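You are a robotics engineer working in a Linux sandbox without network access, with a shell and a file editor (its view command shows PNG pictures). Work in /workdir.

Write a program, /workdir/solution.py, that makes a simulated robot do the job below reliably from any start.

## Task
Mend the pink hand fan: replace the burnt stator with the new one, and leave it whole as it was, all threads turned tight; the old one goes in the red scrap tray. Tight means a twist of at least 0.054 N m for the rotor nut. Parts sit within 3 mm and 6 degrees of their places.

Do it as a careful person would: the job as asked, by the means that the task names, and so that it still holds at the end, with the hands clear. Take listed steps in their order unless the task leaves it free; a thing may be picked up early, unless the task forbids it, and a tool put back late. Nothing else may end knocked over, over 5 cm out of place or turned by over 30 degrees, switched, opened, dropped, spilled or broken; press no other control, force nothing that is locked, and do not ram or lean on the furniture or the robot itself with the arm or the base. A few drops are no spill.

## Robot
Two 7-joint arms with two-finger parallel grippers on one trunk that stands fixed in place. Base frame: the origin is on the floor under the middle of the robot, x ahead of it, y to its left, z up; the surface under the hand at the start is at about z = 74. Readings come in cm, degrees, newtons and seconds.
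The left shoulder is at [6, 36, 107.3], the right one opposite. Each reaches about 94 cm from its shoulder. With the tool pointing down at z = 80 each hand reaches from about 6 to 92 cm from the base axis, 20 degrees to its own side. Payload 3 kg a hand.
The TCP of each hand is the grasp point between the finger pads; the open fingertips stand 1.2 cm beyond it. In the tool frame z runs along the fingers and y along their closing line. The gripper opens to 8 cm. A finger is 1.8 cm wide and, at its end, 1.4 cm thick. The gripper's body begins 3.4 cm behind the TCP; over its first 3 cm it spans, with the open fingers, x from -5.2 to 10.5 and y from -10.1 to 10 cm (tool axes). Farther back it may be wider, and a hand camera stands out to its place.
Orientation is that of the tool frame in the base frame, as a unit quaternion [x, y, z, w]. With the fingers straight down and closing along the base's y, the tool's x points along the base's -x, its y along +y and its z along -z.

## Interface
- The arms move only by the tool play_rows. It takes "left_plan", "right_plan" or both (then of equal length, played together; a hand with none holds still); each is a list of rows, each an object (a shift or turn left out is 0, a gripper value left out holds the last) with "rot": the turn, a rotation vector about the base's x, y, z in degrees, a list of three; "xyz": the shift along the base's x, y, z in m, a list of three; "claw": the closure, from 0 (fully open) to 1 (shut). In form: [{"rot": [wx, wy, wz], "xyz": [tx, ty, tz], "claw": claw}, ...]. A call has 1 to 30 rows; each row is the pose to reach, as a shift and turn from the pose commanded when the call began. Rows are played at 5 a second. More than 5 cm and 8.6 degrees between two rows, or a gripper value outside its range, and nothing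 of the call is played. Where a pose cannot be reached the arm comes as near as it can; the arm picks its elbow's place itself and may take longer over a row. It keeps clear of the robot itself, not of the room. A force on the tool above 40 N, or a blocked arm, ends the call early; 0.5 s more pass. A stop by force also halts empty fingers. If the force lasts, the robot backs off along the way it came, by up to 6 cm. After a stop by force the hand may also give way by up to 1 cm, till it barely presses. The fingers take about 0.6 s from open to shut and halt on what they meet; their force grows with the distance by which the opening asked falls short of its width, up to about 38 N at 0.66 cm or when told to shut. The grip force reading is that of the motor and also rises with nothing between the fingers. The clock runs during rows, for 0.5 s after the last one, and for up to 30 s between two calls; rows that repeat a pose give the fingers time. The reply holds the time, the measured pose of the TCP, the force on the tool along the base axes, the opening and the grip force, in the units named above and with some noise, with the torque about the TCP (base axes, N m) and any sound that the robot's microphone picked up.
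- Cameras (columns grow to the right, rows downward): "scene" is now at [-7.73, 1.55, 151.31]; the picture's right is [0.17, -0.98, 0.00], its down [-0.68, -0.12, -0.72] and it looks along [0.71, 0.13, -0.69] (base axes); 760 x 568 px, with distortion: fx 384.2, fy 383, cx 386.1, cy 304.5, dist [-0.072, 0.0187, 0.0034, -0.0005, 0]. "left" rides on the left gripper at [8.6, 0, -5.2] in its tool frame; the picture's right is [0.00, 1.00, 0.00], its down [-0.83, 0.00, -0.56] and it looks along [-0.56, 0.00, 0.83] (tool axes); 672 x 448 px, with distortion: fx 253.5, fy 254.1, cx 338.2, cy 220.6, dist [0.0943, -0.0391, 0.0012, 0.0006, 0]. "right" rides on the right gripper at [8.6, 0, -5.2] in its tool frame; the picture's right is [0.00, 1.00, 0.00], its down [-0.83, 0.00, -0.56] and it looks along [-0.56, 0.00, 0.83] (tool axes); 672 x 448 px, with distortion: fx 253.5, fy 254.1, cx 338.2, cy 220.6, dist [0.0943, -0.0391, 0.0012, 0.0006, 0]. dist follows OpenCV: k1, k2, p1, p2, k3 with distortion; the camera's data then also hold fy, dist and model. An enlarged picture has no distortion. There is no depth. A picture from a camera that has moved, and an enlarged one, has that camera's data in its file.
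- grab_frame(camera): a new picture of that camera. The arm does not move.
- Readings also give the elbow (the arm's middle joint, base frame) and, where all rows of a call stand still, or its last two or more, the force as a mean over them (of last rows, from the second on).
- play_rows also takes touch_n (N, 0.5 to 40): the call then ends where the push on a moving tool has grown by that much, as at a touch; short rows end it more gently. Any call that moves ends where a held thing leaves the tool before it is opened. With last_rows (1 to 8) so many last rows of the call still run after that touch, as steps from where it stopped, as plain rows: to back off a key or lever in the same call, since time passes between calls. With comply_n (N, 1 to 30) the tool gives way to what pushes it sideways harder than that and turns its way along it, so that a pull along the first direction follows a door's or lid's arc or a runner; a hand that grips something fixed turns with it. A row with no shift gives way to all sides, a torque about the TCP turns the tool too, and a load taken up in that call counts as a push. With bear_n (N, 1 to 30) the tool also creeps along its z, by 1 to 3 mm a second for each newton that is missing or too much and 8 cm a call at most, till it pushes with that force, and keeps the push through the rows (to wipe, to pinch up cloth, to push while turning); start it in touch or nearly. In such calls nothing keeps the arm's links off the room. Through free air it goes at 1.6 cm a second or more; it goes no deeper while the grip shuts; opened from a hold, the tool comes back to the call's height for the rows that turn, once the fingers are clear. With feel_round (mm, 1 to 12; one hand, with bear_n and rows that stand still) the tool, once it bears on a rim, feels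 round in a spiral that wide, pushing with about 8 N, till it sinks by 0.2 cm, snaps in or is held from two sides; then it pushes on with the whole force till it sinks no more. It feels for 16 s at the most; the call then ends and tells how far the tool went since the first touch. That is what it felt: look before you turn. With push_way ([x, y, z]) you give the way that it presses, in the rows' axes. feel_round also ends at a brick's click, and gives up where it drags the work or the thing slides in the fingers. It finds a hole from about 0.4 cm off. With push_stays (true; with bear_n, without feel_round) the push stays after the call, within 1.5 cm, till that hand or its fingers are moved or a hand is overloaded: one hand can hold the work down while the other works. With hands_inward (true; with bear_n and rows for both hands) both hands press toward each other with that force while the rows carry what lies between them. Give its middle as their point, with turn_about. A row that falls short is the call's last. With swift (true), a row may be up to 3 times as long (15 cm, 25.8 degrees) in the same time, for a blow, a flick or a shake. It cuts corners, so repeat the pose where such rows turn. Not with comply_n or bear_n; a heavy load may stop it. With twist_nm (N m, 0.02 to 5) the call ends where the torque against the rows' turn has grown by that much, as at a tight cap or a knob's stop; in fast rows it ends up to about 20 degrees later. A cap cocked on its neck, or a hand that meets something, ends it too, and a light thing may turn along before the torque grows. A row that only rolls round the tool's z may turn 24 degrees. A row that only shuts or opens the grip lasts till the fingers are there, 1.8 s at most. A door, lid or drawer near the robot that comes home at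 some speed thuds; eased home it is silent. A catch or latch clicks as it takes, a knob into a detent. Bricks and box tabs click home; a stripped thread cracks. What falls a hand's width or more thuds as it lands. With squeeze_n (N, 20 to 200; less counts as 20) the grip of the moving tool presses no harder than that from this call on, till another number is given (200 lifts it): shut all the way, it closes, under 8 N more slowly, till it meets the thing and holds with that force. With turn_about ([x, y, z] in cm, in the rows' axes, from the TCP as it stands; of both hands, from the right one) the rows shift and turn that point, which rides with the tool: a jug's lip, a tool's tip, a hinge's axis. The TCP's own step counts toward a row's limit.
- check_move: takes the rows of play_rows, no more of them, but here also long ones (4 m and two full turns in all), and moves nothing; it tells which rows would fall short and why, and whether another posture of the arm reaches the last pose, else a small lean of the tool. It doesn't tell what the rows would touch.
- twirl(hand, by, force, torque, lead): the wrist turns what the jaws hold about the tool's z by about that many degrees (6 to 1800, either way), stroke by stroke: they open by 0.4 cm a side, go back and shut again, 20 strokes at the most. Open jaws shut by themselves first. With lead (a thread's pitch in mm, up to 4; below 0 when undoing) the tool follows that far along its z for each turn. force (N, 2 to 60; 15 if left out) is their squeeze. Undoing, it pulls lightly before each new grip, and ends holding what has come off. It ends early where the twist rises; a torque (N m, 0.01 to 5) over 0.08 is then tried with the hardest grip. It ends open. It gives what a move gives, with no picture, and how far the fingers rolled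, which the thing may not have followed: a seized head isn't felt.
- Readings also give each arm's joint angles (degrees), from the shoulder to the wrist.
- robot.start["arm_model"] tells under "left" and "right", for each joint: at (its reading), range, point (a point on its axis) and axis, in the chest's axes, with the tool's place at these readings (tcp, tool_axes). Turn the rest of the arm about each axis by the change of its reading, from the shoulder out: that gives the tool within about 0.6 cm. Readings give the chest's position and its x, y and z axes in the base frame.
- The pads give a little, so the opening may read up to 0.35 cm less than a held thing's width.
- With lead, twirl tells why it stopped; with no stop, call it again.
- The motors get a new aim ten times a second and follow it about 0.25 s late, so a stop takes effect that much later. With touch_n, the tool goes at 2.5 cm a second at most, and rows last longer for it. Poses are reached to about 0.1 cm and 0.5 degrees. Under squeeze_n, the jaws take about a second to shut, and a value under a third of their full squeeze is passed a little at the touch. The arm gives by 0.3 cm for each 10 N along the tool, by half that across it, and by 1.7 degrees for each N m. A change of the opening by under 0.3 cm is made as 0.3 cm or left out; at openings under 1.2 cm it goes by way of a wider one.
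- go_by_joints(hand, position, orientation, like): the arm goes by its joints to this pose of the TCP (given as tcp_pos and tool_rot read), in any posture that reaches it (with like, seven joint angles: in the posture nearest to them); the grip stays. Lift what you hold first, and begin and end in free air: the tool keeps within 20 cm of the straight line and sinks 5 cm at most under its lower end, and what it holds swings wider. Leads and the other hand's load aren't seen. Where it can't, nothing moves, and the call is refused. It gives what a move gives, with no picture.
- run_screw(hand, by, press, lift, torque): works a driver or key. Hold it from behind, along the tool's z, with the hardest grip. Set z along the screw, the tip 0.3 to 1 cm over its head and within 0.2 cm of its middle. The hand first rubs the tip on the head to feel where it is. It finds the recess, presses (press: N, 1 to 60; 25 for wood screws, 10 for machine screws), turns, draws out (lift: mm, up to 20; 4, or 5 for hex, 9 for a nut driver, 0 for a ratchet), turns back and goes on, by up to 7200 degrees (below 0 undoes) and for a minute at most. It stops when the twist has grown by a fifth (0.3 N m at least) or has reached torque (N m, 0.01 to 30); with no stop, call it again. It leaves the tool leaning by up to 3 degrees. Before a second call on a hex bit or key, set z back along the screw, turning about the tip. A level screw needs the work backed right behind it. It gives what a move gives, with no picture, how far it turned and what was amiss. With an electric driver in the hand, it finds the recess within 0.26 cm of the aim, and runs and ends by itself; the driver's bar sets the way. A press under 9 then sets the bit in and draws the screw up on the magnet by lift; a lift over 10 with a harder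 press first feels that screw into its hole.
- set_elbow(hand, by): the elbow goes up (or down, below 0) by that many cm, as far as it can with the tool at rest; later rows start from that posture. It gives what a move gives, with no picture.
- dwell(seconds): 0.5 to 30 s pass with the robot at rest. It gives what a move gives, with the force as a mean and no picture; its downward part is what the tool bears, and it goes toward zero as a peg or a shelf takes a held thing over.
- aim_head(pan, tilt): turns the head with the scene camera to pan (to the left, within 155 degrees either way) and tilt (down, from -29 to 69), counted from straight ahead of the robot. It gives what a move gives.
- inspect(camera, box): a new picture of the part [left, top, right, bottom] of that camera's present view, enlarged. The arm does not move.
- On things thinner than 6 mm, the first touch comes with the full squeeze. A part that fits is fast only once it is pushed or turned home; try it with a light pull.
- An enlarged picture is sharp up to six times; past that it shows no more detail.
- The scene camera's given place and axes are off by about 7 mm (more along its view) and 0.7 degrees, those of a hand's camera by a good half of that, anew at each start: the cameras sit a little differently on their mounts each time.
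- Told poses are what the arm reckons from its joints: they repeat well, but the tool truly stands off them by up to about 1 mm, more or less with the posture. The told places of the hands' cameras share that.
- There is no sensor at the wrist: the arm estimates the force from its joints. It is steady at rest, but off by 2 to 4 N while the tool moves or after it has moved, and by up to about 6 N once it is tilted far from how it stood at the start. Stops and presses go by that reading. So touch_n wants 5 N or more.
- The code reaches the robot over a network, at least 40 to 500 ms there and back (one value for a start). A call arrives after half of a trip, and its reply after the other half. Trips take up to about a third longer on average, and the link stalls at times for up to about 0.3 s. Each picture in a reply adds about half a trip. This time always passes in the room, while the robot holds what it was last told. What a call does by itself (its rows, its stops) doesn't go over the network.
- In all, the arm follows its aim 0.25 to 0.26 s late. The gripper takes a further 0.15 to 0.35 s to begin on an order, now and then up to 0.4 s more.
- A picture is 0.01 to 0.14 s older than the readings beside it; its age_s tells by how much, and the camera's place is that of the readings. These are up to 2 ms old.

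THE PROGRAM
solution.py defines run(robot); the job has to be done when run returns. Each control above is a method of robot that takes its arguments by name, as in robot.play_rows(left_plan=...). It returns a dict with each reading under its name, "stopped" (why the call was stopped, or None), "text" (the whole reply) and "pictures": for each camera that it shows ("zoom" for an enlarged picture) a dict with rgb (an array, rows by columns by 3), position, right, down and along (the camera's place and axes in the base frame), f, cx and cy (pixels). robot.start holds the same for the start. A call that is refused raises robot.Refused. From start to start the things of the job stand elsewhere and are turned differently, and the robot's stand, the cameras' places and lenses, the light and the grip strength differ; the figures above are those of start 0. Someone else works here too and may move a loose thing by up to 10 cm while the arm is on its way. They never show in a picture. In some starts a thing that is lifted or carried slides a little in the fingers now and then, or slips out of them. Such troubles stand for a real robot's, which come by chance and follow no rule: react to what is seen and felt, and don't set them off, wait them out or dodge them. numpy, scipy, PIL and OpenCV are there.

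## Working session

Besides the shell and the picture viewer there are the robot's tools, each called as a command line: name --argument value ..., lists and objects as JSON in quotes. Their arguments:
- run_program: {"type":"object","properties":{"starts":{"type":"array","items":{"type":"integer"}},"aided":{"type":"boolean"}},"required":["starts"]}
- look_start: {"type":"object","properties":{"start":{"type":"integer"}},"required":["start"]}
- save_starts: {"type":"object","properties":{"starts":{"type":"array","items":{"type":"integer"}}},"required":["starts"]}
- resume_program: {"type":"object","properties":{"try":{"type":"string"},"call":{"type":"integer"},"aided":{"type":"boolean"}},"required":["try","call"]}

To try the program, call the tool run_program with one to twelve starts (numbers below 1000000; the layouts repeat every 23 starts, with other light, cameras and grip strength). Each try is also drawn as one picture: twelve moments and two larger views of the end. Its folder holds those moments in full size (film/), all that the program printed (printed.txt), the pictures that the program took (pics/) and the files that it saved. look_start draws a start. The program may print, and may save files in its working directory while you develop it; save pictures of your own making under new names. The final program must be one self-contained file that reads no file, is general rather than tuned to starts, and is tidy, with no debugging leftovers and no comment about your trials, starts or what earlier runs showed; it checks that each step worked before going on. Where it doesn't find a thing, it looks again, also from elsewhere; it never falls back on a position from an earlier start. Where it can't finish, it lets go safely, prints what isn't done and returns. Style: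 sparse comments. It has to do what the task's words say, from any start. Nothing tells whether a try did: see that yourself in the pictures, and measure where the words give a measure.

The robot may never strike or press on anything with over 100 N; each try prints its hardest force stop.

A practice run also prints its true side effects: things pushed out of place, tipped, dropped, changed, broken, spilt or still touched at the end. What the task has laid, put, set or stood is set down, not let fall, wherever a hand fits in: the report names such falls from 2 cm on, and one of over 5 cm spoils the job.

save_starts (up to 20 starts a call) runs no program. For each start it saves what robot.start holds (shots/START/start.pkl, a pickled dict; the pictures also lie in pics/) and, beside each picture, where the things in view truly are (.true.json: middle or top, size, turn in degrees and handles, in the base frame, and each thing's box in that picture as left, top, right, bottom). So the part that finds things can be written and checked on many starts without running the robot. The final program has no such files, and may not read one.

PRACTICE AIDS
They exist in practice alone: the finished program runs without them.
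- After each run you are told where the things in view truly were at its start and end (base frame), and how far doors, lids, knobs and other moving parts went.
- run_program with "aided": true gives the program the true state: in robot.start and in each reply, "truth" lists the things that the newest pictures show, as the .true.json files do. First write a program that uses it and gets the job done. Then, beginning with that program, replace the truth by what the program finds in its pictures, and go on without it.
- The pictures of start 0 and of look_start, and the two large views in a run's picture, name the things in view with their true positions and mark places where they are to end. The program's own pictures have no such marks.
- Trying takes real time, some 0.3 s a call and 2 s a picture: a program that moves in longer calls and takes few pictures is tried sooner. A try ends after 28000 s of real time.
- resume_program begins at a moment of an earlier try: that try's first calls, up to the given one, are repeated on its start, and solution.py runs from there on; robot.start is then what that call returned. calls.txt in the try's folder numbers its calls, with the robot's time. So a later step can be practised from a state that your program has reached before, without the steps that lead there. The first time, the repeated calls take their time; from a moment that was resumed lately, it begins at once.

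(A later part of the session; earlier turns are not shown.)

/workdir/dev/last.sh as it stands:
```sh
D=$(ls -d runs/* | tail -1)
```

resume_program --try "019_start0" --call 278 --aided true

```text
start 0: the program ran to its end; ended at 680 s after 59 calls; force stops 0; side effects: rework fan is still touched; picture: runs/020_start0/film.png
truly, at the start (base frame, cm): new stator middle [55.9, 39.3, 74.6], turned -10.0 degrees; white rotor middle [74.2, 16.0, 77.8], turned -90.0 degrees; front guard middle [74.0, 16.0, 79.6], turned -90.0 degrees; rework scrap top [72.0, -9.0, 74.4], turned -90.0 degrees; red scrap tray middle [72.0, -9.0, 75.5], turned -90.0 degrees; spare part peg middle [68.0, 33.0, 74.6], turned -90.0 degrees; pink hand fan middle [69.9, 16.0, 77.2], turned -90.0 degrees
truly, at the end (base frame, cm): white rotor middle [74.1, 16.0, 78.1], turned -90.0 degrees; rotor nut middle [73.9, 16.0, 79.8], turned -30.0 degrees; front guard middle [70.0, 44.0, 75.0], turned -89.0 degrees; burnt stator middle [70.0, -7.0, 74.9], turned -88.0 degrees; rework scrap top [72.0, -9.0, 74.4], turned -90.0 degrees; pink hand fan middle [69.7, 16.0, 77.5], turned -90.0 degrees; spare part peg middle [68.0, 33.0, 74.6], turned -90.0 degrees; leaflet middle [94.7, 7.0, 87.3], turned -92.0 degrees; red scrap tray middle [72.0, -9.0, 75.5], turned -90.0 degrees
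 -0.4, 1.0] M [0.04, 0.17, -0.09] w 1.85 g 17.8 stop None
      T rotor nut [73.9, 16.0, 79.8] y-30.0 t0 z[79.3, 80.3]; pink hand fan [69.7, 16.0, 77.6] y-90.0 t0 z[75.2, 80.0]
zero rel 60.0 fan -90.0 hand -150.3 Mz 0.417 own -0.12 1.85 17.6 [61.87 16.01 78.1 ] []
20 rel 59.0 fan -90.0 hand -153.0 Mz 0.338 own 0.11 1.83 18.2 [61.87 16.01 78.1 ] []
20 rel 59.0 fan -90.0 hand -156.0 Mz 0.365 own 0.01 1.83 17.9 [61.86 16.01 78.09] []
20 rel 59.0 fan -90.0 hand -159.0 Mz 0.364 own -0.03 1.82 17.5 [61.89 16.01 78.09] []
20 rel 60.0 fan -90.0 hand -162.2 Mz 0.212 own -0.06 1.79 18.2 [61.86 16.01 78.1 ] []
20 rel 59.0 fan -90.0 hand -165.2 Mz 0.112 own -0.06 1.79 18.5 [61.88 16.01 78.1 ] []
20 rel 59.0 fan -90.0 hand -168.1 Mz 0.071 own -0.09 1.79 18.2 [61.87 16.01 78.09] []
20 rel 58.0 fan -90.0 hand -171.1 Mz 0.073 own 0.07 1.79 18.4 [61.87 16.01 78.09] []
20 rel 59.0 fan -90.0 hand -173.9 Mz 0.193 own 0.18 1.81 18.9 [61.87 16.01 78.09] []
20 rel 59.0 fan -90.0 hand -176.8 Mz 0.307 own 0.08 1.83 19.5 [61.89 16.   78.11] []
20 rel 59.0 fan -90.0 hand -179.8 Mz 0.312 own -0.14 1.83 19.6 [61.88 16.01 78.1 ] []
20 rel 59.0 fan -90.0 hand -182.9 Mz 0.376 own 0.03 1.83 19.6 [61.88 16.   78.09] []
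20 rel 59.0 fan -90.0 hand -186.3 Mz 0.451 own 0.02 1.82 19.5 [61.87 16.01 78.09] []
38 rel 59.0 fan -90.0 hand -189.1 Mz 0.419 own 0.06 1.78 38.2 [61.87 16.01 78.09] []
38 rel 59.0 fan -90.0 hand -191.9 Mz 0.522 own 0.02 1.78 38.1 [61.88 16.01 78.09] []
38 rel 58.0 fan -90.0 hand -195.1 Mz 0.533 own 0.06 1.77 37.7 [61.88 16.01 78.1 ] []
38 rel 58.0 fan -90.0 hand -197.9 Mz 0.501 own 0.21 1.77 38.1 [61.87 16.02 78.1 ] []
38 rel 58.0 fan -90.0 hand -200.6 Mz 0.383 own 0.26 1.77 38.0 [61.87 16.01 78.09] []
38 rel 58.0 fan -90.0 hand -203.7 Mz 0.356 own 0.31 1.77 37.9 [61.87 16.04 78.09] []
38 rel 58.0 fan -90.0 hand -206.8 Mz 0.365 own 0.18 1.79 37.9 [61.89 16.01 78.08] []
38 rel 58.0 fan -90.0 hand -209.7 Mz 0.388 own 0.1 1.79 37.7 [61.88 16.01 78.09] []
38 rel 58.0 fan -90.0 hand -212.6 Mz 0.372 own 0.14 1.79 37.8 [61.88 16.01 78.09] []
38 rel 58.0 fan -90.0 hand -215.7 Mz 0.505 own 0.13 1.79 37.9 [61.88 16.01 78.09] []
38 rel 59.0 fan -90.0 hand -219.3 Mz 0.530 own -0.07 1.78 37.8 [61.88 16.01 78.09] []
38 rel 59.0 fan -90.0 hand -222.1 Mz 0.586 own -0.11 1.78 38.2 [61.89 16.01 78.09] []
t=677.5 left pos [73.9, 16.02, 80.74] F [0.7, -0.7, 0.9] M [0.36, 0.06, -0.15] w 2.78 g 0.1 stop None
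open rel 60.0 fan -90.0 hand -222.1 Mz 0.707 own -0.15 2.78 0.2 [61.88 16.   78.08] []
```

```bash
cd /workdir && . dev/last.sh; head -13 $D/printed.txt | cut -c1-200
```

```text
t=588.6 left pos [74.01, 16.11, 80.38] F [0.1, -0.6, 0.0] M [-0.03, 0.13, 0.05] w 2.7 g 0.2 stop None
t=593.0 left pos [73.9, 15.99, 80.28] F [0.9, -0.5, 1.4] M [0.03, 0.07, -0.09] w 2.7 g 0.0 stop None
t=594.2 right pos [51.99, 15.97, 84.03] F [1.5, -2.6, -1.1] M [0.16, -0.14, 0.36] w 5.17 g 0.0 stop None
t=596.0 right pos [61.89, 16.02, 81.97] F [2.2, -1.2, -2.0] M [0.09, -0.3, 0.18] w 5.17 g 0.1 stop None
t=598.5 right pos [61.92, 16.03, 77.76] F [2.7, 0.5, -1.1] M [0.07, -0.21, 0.12] w 5.17 g 0.0 stop None
t=600.2 right pos [61.89, 16.01, 77.73] F [2.8, -0.1, -0.9] M [0.09, -0.18, 0.2] w 3.58 g 37.9 stop None
t=601.6 left pos [73.9, 16.03, 80.29] F [1.2, -0.4, 1.0] M [0.04, 0.17, -0.09] w 1.85 g 17.8 stop None
      T rotor nut [73.9, 16.0, 79.8] y-30.0 t0 z[79.3, 80.3]; pink hand fan [69.7, 16.0, 77.6] y-90.0 t0 z[75.2, 80.0]
zero rel 60.0 fan -90.0 hand -150.3 Mz 0.417 own -0.12 1.85 17.6 [61.87 16.01 78.1 ] []
20 rel 59.0 fan -90.0 hand -153.0 Mz 0.338 own 0.11 1.83 18.2 [61.87 16.01 78.1 ] []
20 rel 59.0 fan -90.0 hand -156.0 Mz 0.365 own 0.01 1.83 17.9 [61.86 16.01 78.09] []
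20 rel 59.0 fan -90.0 hand -159.0 Mz 0.364 own -0.03 1.82 17.5 [61.89 16.01 78.09] []
20 rel 60.0 fan -90.0 hand -162.2 Mz 0.212 own -0.06 1.79 18.2 [61.86 16.01 78.1 ] []
```

```bash
cd /workdir; ls; ls dev runs shots; cat dev/base.py; cat dev/geo.py; cat dev/kin.py; cat dev/mont.py; cat dev/last.sh
```

```text
dev
pics
runs
shots
solution.py
start0
view
dev:
base.py
e1.py
e10.py
e11.py
e12.py
e13.py
e14.py
e2.py
e3.py
e4.py
e5.py
e6.py
e7.py
e8.py
e9.py
geo.py
k1.py
kin.py
last.sh
mont.py

runs:
003_start0
004_start0
005_start0
006_start0
007_start0
008_start0
009_start0
010_start0
011_start0
012_start0
013_start0
014_start0
015_start0
016_start0
017_start0
018_start0
019_start0
020_start0

shots:
0
1
10
11
12
13
14
15
16
17
18
19
2
20
21
22
3
4
5
6
7
8
9
import json, pickle
import numpy as np, cv2
from scipy.spatial.transform import Rotation as Rot

DOWN = np.diag([-1.0, 1.0, -1.0])

def rz(deg):
    return Rot.from_euler('z', deg, degrees=True).as_matrix()

def tool(yaw=0.0, pitch=0.0, roll=0.0):
    # pitch > 0 leans the fingers away from the camera's side
    return rz(yaw) @ Rot.from_euler('y', -pitch, degrees=True).as_matrix() @ rz(roll) @ DOWN

def brief(r, h):
    print('t=%.1f' % r['time'], h, 'pos', r[h+'_tcp_pos'], 'F', r[h+'_ft_force'], 'M', r[h+'_moment'], 'w', r[h+'_gripper_width'], 'g', r[h+'_grip_force'], 'stop', r['stopped'] and r['stopped'][:110])
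    extra = [l for l in r['text'].split('\n') if not l.startswith(('time', 'left_', 'right_', 'chest', 'head pan', 'left joints allow', 'right joints allow', 'stops so far', 'stopped in'))]
    if extra: print('    ', ' | '.join(extra))

class Arm:
    def __init__(self, robot, hand):
        self.robot, self.hand = robot, hand
        r = robot.start
        if 'time' not in r:
            r = robot.dwell(seconds=0.5)
        self.take(r)

    def take(self, r):
        self.r = r
        h = self.hand
        self.p = np.array(r[h + '_tcp_pos'], float)
        self.R = Rot.from_quat(r[h + '_tool_rot']).as_matrix()
        self.w = r[h + '_gripper_width']
        self.F = np.array(r[h + '_ft_force'], float)
        self.M = np.array(r[h + '_moment'], float)
        return r

    def play(self, rows, quiet=False, **kw):
        r = self.take(self.robot.play_rows(**{self.hand + '_plan': rows}, **kw))
        if not quiet: brief(r, self.hand)
        return r

    def rows(self, d, w, step=4.0, turn=8.0, claw=None):
        d, w = np.array(d, float), np.array(w, float)
        n = max(1, int(np.ceil(max(np.linalg.norm(d) / step, np.linalg.norm(w) / turn))))
        out = [{'xyz': list(d * (i + 1) / n / 100), 'rot': list(w * (i + 1) / n)} for i in range(n)]
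        if claw is not None:
            for o in out: o['claw'] = claw
        return out

    def by(self, d=(0, 0, 0), w=(0, 0, 0), step=4.0, turn=8.0, claw=None, hold=0, **kw):
        rows = self.rows(d, w, step, turn, claw)
        assert len(rows) + hold <= 30, len(rows)
        return self.play(rows + [rows[-1]] * hold, **kw)

    def go(self, p, R=None, claw=None, fine=False, **kw):
        R = self.R if R is None else R
        for k in range(3 if fine else 1):
            d = np.array(p, float) - self.p
            w = Rot.from_matrix(R @ self.R.T).as_rotvec(degrees=True)
            if k and np.linalg.norm(d) < 0.025 and np.linalg.norm(w) < 0.2: break
            r = self.by(d, w, claw=claw, **kw)
        return r

    def grip(self, width, **kw):
        return self.play([{'claw': float(np.clip(1 - width / 8, 0, 1))}], **kw)

    def pic(self):
        return self.robot.grab_frame(camera=self.hand)

    def zoom(self, P, half):
        c = self.p + self.R @ np.array([8.6, 0, -5.2])
        A = self.R @ np.array([[0, 1, 0], [-0.828, 0, -0.561], [-0.561, 0, 0.828]]).T
        q = A.T @ (np.array(P, float) - c)
        u, v = 338.2 + 253.5 * q[0] / q[2], 220.6 + 254.1 * q[1] / q[2]
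        s = 253.5 * half / q[2]
        box = [int(max(0, u - 1.5 * s)), int(max(0, v - s)), int(min(672, u + 1.5 * s)), int(min(448, v + s))]
        return self.robot.inspect(camera=self.hand, box=box)

def truth(r, name):
    for t in r['truth']['things'] if isinstance(r['truth'], dict) else r['truth']:
        if t['name'] == name: return t

def tell(r, *only):
    for t in r['truth']:
        if t['name'] not in ('leaflet', 'rework scrap', 'spare part peg', 'red scrap tray') and (not only or any(o in t['name'] for o in only)):
            print('      T', t['name'], t.get('centre'), t['size'], t['yaw'], t.get('tilt'), t.get('foot_top_z'), {k: v for k, v in t.items() if k not in ('name', 'centre', 'size', 'yaw', 'tilt', 'foot_top_z')})

def st(r, *names):
    out = []
    for t in r['truth']:
        if any(n in t['name'] for n in names): out.append('%s %s y%s t%s z%s' % (t['name'], t.get('centre'), t['yaw'], t.get('tilt'), t.get('foot_top_z')))
    print('      T', '; '.join(out))

def yaw_of(A, mid=-50):
    y = Rot.from_matrix(A.R @ DOWN).as_euler('zyx', degrees=True)[0]
    return (y - mid + 180) % 360 - 180 + mid

def tc(A, name):
    return np.array(truth(A.r, name)['centre'])
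import json, numpy as np, cv2
class Pic:
        s.im = cv2.imread(path + '.png'); d = json.load(open(path + '.json')); s.d = d
        s.c = np.array(d['position']); s.A = np.array([d['right'], d['down'], d['along']]).T
        s.K = np.array([[d['f'], 0, d['cx']], [0, d.get('fy', d['f']), d['cy']], [0, 0, 1]]); s.D = np.array(d.get('dist', [0]*5), float)
    def ray(s, uv):
        n = cv2.undistortPoints(np.array(uv, float).reshape(-1, 1, 2), s.K, s.D).reshape(-1, 2)
        return np.c_[n, np.ones(len(n))] @ s.A.T
    def at(s, uv, z):
        r = s.ray(uv); return s.c + r * ((z - s.c[2]) / r[:, 2:])
    def px(s, P):
        q = (np.array(P, float).reshape(-1, 3) - s.c) @ s.A
        return cv2.projectPoints(q, np.zeros(3), np.zeros(3), s.K, s.D)[0].reshape(-1, 2)
    def plan(s, c, z, half, n=700):
        g = (np.arange(n) - n / 2) * 2 * half / n
        X, Y = np.meshgrid(-g, -g, indexing='ij')
        uv = s.px(np.c_[X.ravel() + c[0], Y.ravel() + c[1], np.full(n * n, z)]).reshape(n, n, 2).astype(np.float32)
        im = cv2.remap(s.im, uv[..., 0], uv[..., 1], cv2.INTER_LINEAR)
        for k in range(-int(half), int(half) + 1):
            p = int(round(n / 2 - k * n / 2 / half))
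            cv2.line(im, (0, p), (8, p), (0, 255, 255), 1); cv2.putText(im, '%g' % (c[0] + k), (9, p + 4), 0, 0.35, (0, 255, 255), 1)
            cv2.line(im, (p, 0), (p, 8), (0, 255, 255), 1); cv2.putText(im, '%g' % (c[1] + k), (p - 6, 20), 0, 0.35, (0, 255, 255), 1)
        return im
def tri(*pairs):
    M = np.zeros((3, 3)); b = np.zeros(3)
    for p, uv in pairs:
        r = p.ray(uv)[0]; r /= np.linalg.norm(r); N = np.eye(3) - np.outer(r, r); M += N; b += N @ p.c
    return np.linalg.solve(M, b)
import pickle, numpy as np
from scipy.spatial.transform import Rotation as Rot
from scipy.optimize import least_squares
S = pickle.load(open('/workdir/shots/0/start.pkl', 'rb'))
CH = np.array([0, 0, 107.3])
DOWN = np.diag([-1.0, 1.0, -1.0])
def rz(d): return Rot.from_euler('z', d, degrees=True).as_matrix()
def tool(yaw=0.0, pitch=0.0, roll=0.0): return rz(yaw) @ Rot.from_euler('y', -pitch, degrees=True).as_matrix() @ rz(roll) @ DOWN
def rod(a, t):
    K = np.array([[0, -a[2], a[1]], [a[2], 0, -a[0]], [-a[1], a[0], 0]]); return np.eye(3) + np.sin(t) * K + (1 - np.cos(t)) * K @ K
class Kin:
    def __init__(s, h):
        m = S['arm_model'][h]; s.h = h; s.sg = 1 if h == 'right' else -1
        s.at = np.array(m['at']); s.pt = np.array(m['point']) + CH; s.ax = np.array(m['axis']); s.ax /= np.linalg.norm(s.ax, axis=1)[:, None]
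        s.tcp = np.array(m['tcp']) + CH; s.R = Rot.from_matrix(np.array(m['tool_axes']).T).as_matrix(); s.rng = np.array(m['range'])
    def fk(s, q):
        R, t = np.eye(3), np.zeros(3); P, A = [], []
        for i in range(7):
            P.append(R @ s.pt[i] + t); A.append(R @ s.ax[i])
            Q = rod(s.ax[i], np.radians(q[i] - s.at[i])); t = t + R @ (s.pt[i] - Q @ s.pt[i]); R = R @ Q
        return R @ s.tcp + t, R @ s.R, np.array(P), np.array(A)
    def ik(s, p, R, q0, wz=0.002, rest=None):
        rest = np.array([0, 0, 0, 110, 0, 60, 0]) if rest is None else rest
        def f(q):
            a, B, _, _ = s.fk(q)
            return np.r_[a - p, 30 * Rot.from_matrix(B @ R.T).as_rotvec(), wz * (q - rest) * [0, 0, 1, 0, 0.3, 0, 0]]
        r = least_squares(f, np.clip(q0, s.rng[:, 0] + 1, s.rng[:, 1] - 1), bounds=(s.rng[:, 0], s.rng[:, 1]), max_nfev=60)
        return r.x, np.linalg.norm(r.fun[:6])
    def caps(s, q):
        p, R, P, A = s.fk(q); W = P[5]; E = P[3]
        f = A[4] * s.sg * 1.0
        if np.dot(f, W - E) < 0: f = -f
        y = A[5] * s.sg
        T = lambda v: p + R @ np.array(v, float)
        C = {'upper': (P[0], P[2], 6.5), 'elbow': (E - 6 * A[3], E + 6 * A[3], 6), 'fore': (W - 36 * f, W - 21 * f, 6),
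             'bar': (W - 20 * f + 6 * y, W - 2 * f + 8 * y, 3.5), 'l6': (W - 1 * y, W + 7 * y, 5.2), 'l6b': (W, T([0, 0, -20.7]), 5),
             'l7': (T([0, 0, -13]), T([0, 0, -26]), 4.6), 'body': (T([0, -7.3, -6.4]), T([0, 7.3, -6.4]), 3.1),
             'body2': (T([-2.5, -7, -8]), T([-2.5, 7, -8]), 2.7), 'cam': (T([8.4, -1, -6]), T([8.4, 1, -6]), 2.6), 'strut': (T([2, 0, -8]), T([8, 0, -7]), 1.5),
             'fing': (T([0, 0, -3]), T([0, 0, 0]), 1.4)}
        return C
def segd(a, b, c, d):
    t = np.linspace(0, 1, 15)[:, None]; X = a + t * (b - a); e = d - c
    u = np.clip((X - c) @ e / max(e @ e, 1e-9), 0, 1)[:, None]
    return np.linalg.norm(X - c - u * e, axis=1).min()
def clear(C, D):
    return min((segd(a[0], a[1], b[0], b[1]) - a[2] - b[2], n, m) for n, a in C.items() for m, b in D.items())
def floor(C):
    return min((min(a[0][2], a[1][2]) - a[2] - 74, n) for n, a in C.items() if n != 'fing')
K = {h: Kin(h) for h in ('left', 'right')}
import sys, cv2, numpy as np, glob
# usage: mont.py out cols scale files...
out, cols, sc = sys.argv[1], int(sys.argv[2]), float(sys.argv[3])
ims=[]
for f in sys.argv[4:]:
    im=cv2.imread(f)
    im=cv2.resize(im,None,fx=sc,fy=sc,interpolation=cv2.INTER_AREA if sc<1 else cv2.INTER_CUBIC)
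    lab='/'.join(f.split('/')[-3:]).replace('pics/','').replace('.png','')
    cv2.putText(im,lab,(3,14),cv2.FONT_HERSHEY_SIMPLEX,0.45,(0,0,0),3); cv2.putText(im,lab,(3,14),cv2.FONT_HERSHEY_SIMPLEX,0.45,(0,255,255),1)
    ims.append(im)
H=max(i.shape[0] for i in ims); W=max(i.shape[1] for i in ims)
ims=[cv2.copyMakeBorder(i,0,H-i.shape[0],0,W-i.shape[1],cv2.BORDER_CONSTANT) for i in ims]
while len(ims)%cols: ims.append(ims[0]*0)
cv2.imwrite(out,np.vstack([np.hstack(ims[r:r+cols]) for r in range(0,len(ims),cols)]))
D=$(ls -d runs/* | tail -1)
```

View /workdir/start0/pics/000_scene.png

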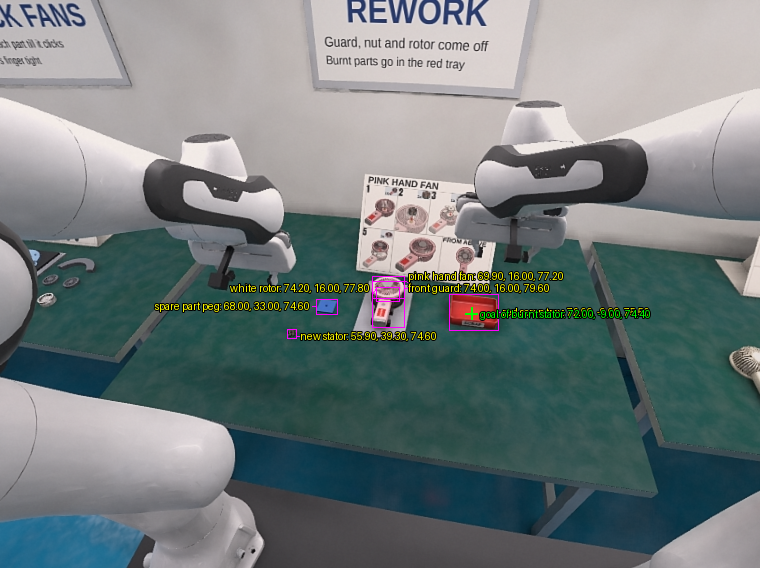

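```bash
cd /workdir; ls shots/0 shots/0/pics; cat shots/0/pics/000_scene.true.json | head -c 2500; echo; python3 - <<'E'
import json,pickle,glob
for s in range(23):
    S=pickle.load(open(f'shots/{s}/start.pkl','rb'))
    T={}
    for f in glob.glob(f'shots/{s}/pics/*.true.json'):
        d=json.load(open(f))
        for t in (d['things'] if isinstance(d,dict) else d): T[t['name']]=t
    g=lambda n:(T[n]['centre'][:2],T[n]['yaw']) if n in T else None
    print(s,'G',g('front guard'),'S',g('new stator'),'L',g('leaflet'),'l',S['left_tcp_pos'],'r',S['right_tcp_pos'],S['head pan, tilt'] if 'head pan, tilt' in S else '', S['chest position'], [n for n in T if n not in ('front guard','new stator','leaflet','pink hand fan','white rotor','spare part peg','red scrap tray','rework scrap')])
E
```

```text
shots/0:
pics
start.pkl

shots/0/pics:
000_left.json
000_left.png
000_left.true.json
000_right.json
000_right.png
000_right.true.json
000_scene.json
000_scene.png
000_scene.true.json
{"time_s": 0.0, "things": [{"name": "new stator", "centre": [55.9, 39.3, 74.6], "size": [2.4, 2.4, 1.1], "yaw": -10.0, "tilt": 0, "foot_top_z": [74.0, 75.1], "box": [287, 329, 296, 338]}, {"name": "white rotor", "centre": [74.2, 16.0, 77.8], "size": [7.1, 7.2, 2.0], "yaw": -90.0, "tilt": 0, "foot_top_z": [76.8, 78.8], "box": [376, 287, 399, 301]}, {"name": "front guard", "centre": [74.0, 16.0, 79.6], "size": [9.2, 9.2, 2.0], "yaw": -90.0, "tilt": 0, "foot_top_z": [78.6, 80.6], "box": [372, 276, 404, 298]}, {"name": "rework scrap", "top": [72.0, -9.0, 74.4], "size": [12.4, 9.4], "yaw": -90.0}, {"name": "red scrap tray", "centre": [72.0, -9.0, 75.5], "size": [13.0, 10.0, 3.0], "yaw": -90.0, "tilt": 0, "foot_top_z": [74.0, 77.0], "box": [449, 294, 498, 330]}, {"name": "spare part peg", "centre": [68.0, 33.0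, 74.6], "size": [5.0, 5.0, 1.2], "yaw": -90.0, "tilt": 0, "foot_top_z": [74.0, 75.2], "box": [316, 299, 337, 314]}, {"name": "pink hand fan", "centre": [69.9, 16.0, 77.2], "size": [9.2, 17.5, 4.8], "yaw": -90.0, "tilt": 0, "foot_top_z": [74.8, 79.6], "box": [372, 281, 404, 327]}]}
0 G ([74.0, 16.0], -90.0) S ([55.9, 39.3], -10.0) L None l [45.62, 39.11, 102.93] r [56.76, -10.41, 106.96] [10.1, 43.8] [-0.02, 0.01, 107.3] []
1 G ([69.0, 6.0], -90.0) S ([51.5, 24.4], -130.0) L None l [56.45, 25.68, 110.87] r [55.83, -20.98, 104.85] [-1.5, 48.2] [0.01, -0.0, 107.3] []
2 G ([79.0, 16.0], -90.0) S ([89.5, 10.0], -126.0) L None l [60.76, 32.61, 100.88] r [67.83, -12.12, 110.7] [6.7, 43.5] [0.01, 0.02, 107.3] []
3 G ([79.0, -4.0], -90.0) S ([81.6, 7.2], -165.0) L None l [60.53, 14.52, 108.03] r [52.16, -20.97, 104.27] [-11.6, 41.4] [0.01, -0.0, 107.31] []
4 G ([69.0, 6.0], -90.0) S ([71.0, -6.4], 40.0) L None l [51.44, 27.23, 103.42] r [54.07, -26.99, 104.63] [-6.0, 47.4] [-0.01, -0.02, 107.3] []
5 G ([69.0, 6.0], -90.0) S ([46.8, 23.4], 37.0) L None l [55.25, 34.36, 108.56] r [57.73, -23.8, 106.52] [4.0, 57.2] [-0.0, 0.0, 107.3] []
6 G ([74.0, 11.0], -90.0) S ([70.2, -1.9], 76.0) L None l [58.17, 30.81, 107.73] r [65.09, -24.16, 110.12] [-0.7, 42.9] [-0.01, -0.01, 107.31] []
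7 G ([79.0, 11.0], -90.0) S ([80.9, 23.0], -135.0) L None l [46.6, 31.99, 109.97] r [61.86, -14.01, 103.21] [-3.0, 42.0] [-0.0, 0.0, 107.31] []
8 G ([64.0, 6.0], -90.0) S ([53.2, 16.2], -8.0) L None l [50.63, 25.72, 107.25] r [51.15, -17.83, 101.12] [-3.8, 47.5] [-0.01, -0.01, 107.31] []
9 G ([74.0, 16.0], -90.0) S ([78.4, 33.8], -160.0) L None l [43.34, 35.01, 101.71] r [65.83, -15.25, 103.52] [7.4, 42.9] [-0.0, -0.0, 107.3] []
10 G ([79.0, 16.0], -90.0) S ([83.9, 28.4], -64.0) L None l [56.05, 40.17, 102.05] r [62.49, -19.46, 102.91] [-14.1, 38.0] [-0.01, -0.01, 107.31] []
11 G ([69.0, 1.0], -90.0) S ([70.6, 25.5], -59.0) L ([91.6, -10.6], -82.0) l [61.36, 26.41, 107.05] r [60.03, -24.99, 110.03] [0.8, 45.1] [0.01, 0.01, 107.29] []
12 G ([79.0, 16.0], -90.0) S ([82.4, 27.4], 87.0) L None l [48.25, 32.58, 109.9] r [59.37, -18.35, 103.36] [0.8, 35.3] [0.01, 0.0, 107.3] []
13 G ([64.0, 16.0], -90.0) S ([73.1, 13.3], -169.0) L None l [46.16, 32.13, 100.86] r [64.1, -17.04, 107.7] [3.2, 46.1] [0.0, -0.01, 107.27] []
14 G ([64.0, -4.0], -90.0) S ([42.6, -0.5], 147.0) L ([86.3, 3.2], -102.0) l [66.07, 12.87, 102.64] r [45.92, -28.8, 103.64] [-13.3, 50.5] [0.0, 0.0, 107.29] []
15 G ([69.0, 16.0], -90.0) S ([78.2, 30.0], 135.0) L None l [45.51, 27.11, 101.18] r [48.03, -6.78, 104.6] [9.0, 45.5] [0.02, 0.0, 107.28] []
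16 G ([69.0, 1.0], -90.0) S ([63.9, 25.8], -20.0) L ([94.1, -7.0], -98.0) l [58.51, 19.53, 105.46] r [54.24, -15.97, 102.11] [-2.2, 45.4] [-0.0, -0.01, 107.31] []
17 G ([74.0, -4.0], -90.0) S ([68.4, 23.0], -20.0) L None l [59.8, 28.41, 108.43] r [51.84, -26.52, 101.3] [-2.7, 32.5] [-0.01, 0.0, 107.31] []
18 G ([79.0, 11.0], -90.0) S ([53.4, 16.6], 30.0) L None l [44.83, 27.93, 101.8] r [54.68, -21.86, 99.98] [2.2, 44.9] [0.0, 0.0, 107.3] []
19 G ([74.0, 6.0], -90.0) S ([60.3, 21.0], -3.0) L None l [57.7, 25.35, 109.54] r [55.36, -15.91, 103.04] [-1.1, 44.3] [0.0, -0.0, 107.29] []
20 G ([74.0, 1.0], -90.0) S ([62.7, 13.8], -85.0) L None l [57.14, 28.6, 106.51] r [50.22, -27.96, 106.75] [-3.1, 47.0] [0.01, 0.01, 107.31] []
21 G ([74.0, 6.0], -90.0) S ([70.0, -3.4], 62.0) L None l [60.63, 20.82, 107.96] r [63.21, -22.82, 105.45] [-0.4, 44.1] [-0.01, 0.0, 107.3] []
22 G ([69.0, 6.0], -90.0) S ([48.0, 5.5], 176.0) L None l [55.6, 21.82, 101.35] r [59.53, -26.65, 104.85] [-1.2, 47.3] [-0.0, -0.0, 107.3] []
```

```bash
cd /workdir; for i in 5 6 7 9 10 11; do echo "== e$i"; cat dev/e$i.py; done
```

```text
== e5
def run(robot):
    L, R = Arm(robot, 'left'), Arm(robot, 'right')
    G = np.array([74, 16.05, 80.6])
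    R.by([0, 0, 2], step=0.5)
    R.by([-14, -8, 0])
    L.go(G + [0, 0, 2], tool(-200), claw=0.6)
    L.go([74, 16.05, 80.3], step=0.5)
    L.grip(0, squeeze_n=20)
    def st(r): print('     ', [(n, truth(r, n)['centre'], truth(r, n)['yaw']) for n in ('rotor nut', 'white rotor', 'pink hand fan')], [round(x, 2) for x in r['left_moment']], r['left_ft_force'], r['left_tcp_pos'][2])
    for i in range(6):
        r = L.by(w=[0, 0, 2.5], hold=1, quiet=True); st(r)
    for i in range(6):
        r = L.by(w=[0, 0, 42], turn=12, quiet=True); st(r)
    brief(r, 'left')
    L.zoom(G - [0, 0, 1.5], 1.7)
    L.grip(2.8)
    L.go(L.p, tool(-30), turn=20)
    L.go(L.p, tool(-60), turn=20)
    r = L.take(robot.twirl(hand='left', by=-360, force=15, lead=-1.0)); brief(r, 'left'); st(r); print(Rot.from_matrix(L.R @ DOWN).as_euler('zyx', degrees=True))
    L.zoom(G - [0, 0, 1.5], 1.7)
== e6
def run(robot):
    L, R = Arm(robot, 'left'), Arm(robot, 'right')
    G = np.array([74, 16.15, 80.6])
    for i in range(8):
        r = L.take(robot.twirl(hand='left', by=-180, force=15, lead=-1.25)); brief(r, 'left'); st(r, 'nut', 'fan'); print(Rot.from_matrix(L.R @ DOWN).as_euler('zyx', degrees=True))
        if L.w < 2.2: break
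    st(L.by([0, 0, 2], step=0.5), 'nut', 'fan')
    L.zoom(L.p + [0, 0, -2], 2.5)
== e7
def run(robot):
    L, R = Arm(robot, 'left'), Arm(robot, 'right')
    tot = 1782
    for k in range(10):
        L.play([{'claw': 0.65}], quiet=True)
        y = Rot.from_matrix(L.R @ DOWN).as_euler('zyx', degrees=True)[0]
        y = y - 360 if y > 130 else y
        L.by(w=[0, 0, -180 - y], turn=22, quiet=True)
        z = truth(L.r, 'rotor nut')['centre'][2]
        L.go([73.9, 16.1, z + 0.85], tool(-180), quiet=True)
        L.play([{'claw': 1}], quiet=True)
        L.by([0, 0, 0.02], w=[0, 0, 90], turn=20, quiet=True); tot += 90
        st(L.r, 'nut', 'fan')
        r = L.by([0, 0, 0.4], step=0.2, quiet=True); st(r, 'nut', 'fan'); print(tot, L.p, L.F)
        if truth(r, 'pink hand fan')['centre'][2] < 77.3: break
        L.by([0, 0, -0.4], step=0.2, quiet=True)
    st(L.by([0, 0, 2], step=0.5), 'nut', 'fan')
    L.zoom(L.p + [0, 0, -2], 2.5)
== e9
def run(robot):
    L, R = Arm(robot, 'left'), Arm(robot, 'right')
    L.go([73.92, 16.1, 81], tool(0), claw=0.6)
    L.go([73.92, 16.1, 78.05], step=0.5, touch_n=6)
    L.grip(0, squeeze_n=20)
    L.zoom([74, 16, 77.5], 4)
    for i in range(3):
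        st(L.by([0, 0, 0.2]), 'burnt', 'fan')
    if truth(L.r, 'pink hand fan')['centre'][2] < 77.3:
        st(L.by([0, 0, 4], step=0.4), 'fan', 'burnt')
        L.zoom([74, 16, 78.5], 3)
        L.by([0, 0, 2], step=1)
        L.zoom([74, 16, 78], 2)
        L.go([70, -7, 85])
        L.go([70, -7, 77])
        L.by([0, 0, -2.5], step=0.2, touch_n=5)
        st(L.grip(3.5), 'burnt')
        L.by([0, 0, 9])
        L.go([56, 39.3, 85])
        S = np.array(truth(L.pic(), 'new stator')['centre'])
        L.go(S + [0, 0, 6])
        S = np.array(truth(L.r, 'new stator')['centre']); st(L.r, 'new')
        L.go(S + [0, 0, 6], claw=0)
        L.zoom(S, 1.8)
        L.go(S + [7, 0, 3])
        L.zoom(S, 1.8)
        L.go(S + [0, 0, 2], tool(-90))
        L.zoom(S, 1.8)
        L.go(S + [0, 0, 2], tool(-180))
        L.zoom(S, 1.8)
== e10
def run(robot):
    L, R = Arm(robot, 'left'), Arm(robot, 'right')
    L.go([55.9, 39.3, 79], tool(-40), claw=0.55)
    L.go([55.9, 39.3, 75.45], step=1)
    L.grip(0, squeeze_n=20)
    L.by([0, 0, 8])
    L.go([73.95, 16.1, 83], tool(0))
    L.go([73.95, 16.1, 81.6], quiet=True)
    L.zoom([74, 16, 80], 2.5)
    st(L.by([0, 0, -4], step=0.2, touch_n=6), 'new', 'fan')
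    st(L.grip(3.2), 'new', 'fan')
    L.by([0, 0, 6], step=1)
    L.go([58, 28, 84], claw=0.5)
    L.go([58.03, 27.98, 76.45], step=2)
    L.grip(0)
    L.by([0, 0, 7])
    L.go([73.95, 16.1, 83.5])
    L.zoom([74, 16, 80], 4)
    st(L.by([0, 0, -5], step=0.2, touch_n=6), 'white', 'fan')
    st(L.grip(3.8), 'white', 'fan')
    L.by([0, 0, 5], step=1)
    L.go([74, 27.1, 83], tool(80), claw=0.62)
    L.go([74, 27.1, 75.35], step=2)
    L.grip(0)
    L.by([0, 0, 7])
    L.go([73.95, 16.1, 82])
    L.zoom([74, 16, 80], 2)
    st(L.by([0, 0, -2], step=0.1, touch_n=5), 'nut', 'fan')
    for i in range(7):
        r = L.by([0, 0, -0.01], w=[0, 0, -40], turn=12); st(r, 'nut', 'fan')
== e11
def run(robot):
    L, R = Arm(robot, 'left'), Arm(robot, 'right')
    tot = 280
    def line(r): print(tot, truth(r, 'rotor nut')['centre'], truth(r, 'rotor nut')['yaw'], 'rotor', truth(r, 'white rotor')['yaw'], 'fan', truth(r, 'pink hand fan')['yaw'], 'hand %.1f' % yaw_of(L), L.p, L.F, L.M[2], L.w, r['stopped'] and r['stopped'][:90], [l for l in r['text'].split('\n') if 'heard' in l])
    for k in range(6):
        L.play([{'claw': 0.65}], quiet=True)
        L.by(w=[0, 0, 80 - yaw_of(L)], turn=22, quiet=True)
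        z = truth(L.r, 'rotor nut')['centre'][2]
        L.go([73.97, 16.1, z + 0.85], tool(80), quiet=True)
        L.play([{'claw': 1}], quiet=True)
        r = L.by([0, 0, -0.06], w=[0, 0, -270], turn=20, quiet=True, twist_nm=0.1); tot += 270
        line(r)
    L.play([{'claw': 0.65}], quiet=True)
    L.by(w=[0, 0, 80 - yaw_of(L)], turn=22, quiet=True)
    L.play([{'claw': 1}], quiet=True)
    r = L.by([0, 0, -0.06], w=[0, 0, -180], turn=20, quiet=True, twist_nm=0.1); tot += 180
    line(r)
```

```bash
cd /workdir; python3 dev/mont.py view/a.png 3 0.8 $(for s in 2 3 4 11 13 14 ; do echo shots/$s/pics/000_scene.png; done); ls runs/004_start0/pics/*.png runs/005_start0/pics/*.png runs/008_start0/pics/*.png runs/009_start0/pics/*.png runs/013_start0/pics/*.png runs/014_start0/pics/*.png runs/015_start0/pics/*.png runs/016_start0/pics/*.png | tr '\n' ' '
```

```text
runs/004_start0/pics/000_left.png runs/004_start0/pics/000_right.png runs/004_start0/pics/000_scene.png runs/004_start0/pics/002_zoom.png runs/004_start0/pics/003_zoom.png runs/004_start0/pics/008_left.png runs/004_start0/pics/009_zoom.png runs/004_start0/pics/011_zoom.png runs/004_start0/pics/017_left.png runs/004_start0/pics/018_zoom.png runs/004_start0/pics/023_left.png runs/004_start0/pics/024_zoom.png runs/004_start0/pics/029_left.png runs/004_start0/pics/030_zoom.png runs/004_start0/pics/034_left.png runs/004_start0/pics/035_zoom.png runs/004_start0/pics/040_left.png runs/005_start0/pics/000_left.png runs/005_start0/pics/000_right.png runs/005_start0/pics/000_scene.png runs/005_start0/pics/004_zoom.png runs/005_start0/pics/006_zoom.png runs/005_start0/pics/011_zoom.png runs/005_start0/pics/013_zoom.png runs/005_start0/pics/030_left.png runs/005_start0/pics/031_zoom.png runs/005_start0/pics/033_left.png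 runs/005_start0/pics/034_zoom.png runs/005_start0/pics/038_left.png runs/005_start0/pics/043_left.png runs/005_start0/pics/044_zoom.png runs/005_start0/pics/046_left.png runs/005_start0/pics/047_zoom.png runs/008_start0/pics/000_left.png runs/008_start0/pics/000_right.png runs/008_start0/pics/000_scene.png runs/008_start0/pics/009_right.png runs/008_start0/pics/015_zoom.png runs/008_start0/pics/016_right.png runs/008_start0/pics/033_zoom.png runs/008_start0/pics/034_right.png runs/009_start0/pics/035_right.png runs/009_start0/pics/045_left.png runs/009_start0/pics/046_zoom.png runs/009_start0/pics/048_zoom.png runs/009_start0/pics/049_zoom.png runs/013_start0/pics/163_zoom.png runs/014_start0/pics/165_zoom.png runs/014_start0/pics/172_zoom.png runs/014_start0/pics/173_zoom.png runs/014_start0/pics/179_zoom.png runs/014_start0/pics/184_zoom.png runs/014_start0/pics/191_zoom.png runs/014_start0/pics/195_zoom.png runs/014_start0/pics/196_zoom.png runs/015_start0/pics/198_zoom.png runs/015_start0/pics/202_zoom.png runs/015_start0/pics/207_zoom.png runs/015_start0/pics/209_zoom.png runs/015_start0/pics/217_left.png runs/015_start0/pics/220_zoom.png runs/015_start0/pics/222_zoom.png runs/015_start0/pics/224_zoom.png runs/015_start0/pics/226_zoom.png runs/016_start0/pics/228_zoom.png runs/016_start0/pics/236_zoom.png runs/016_start0/pics/246_zoom.png runs/016_start0/pics/255_zoom.png 
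```

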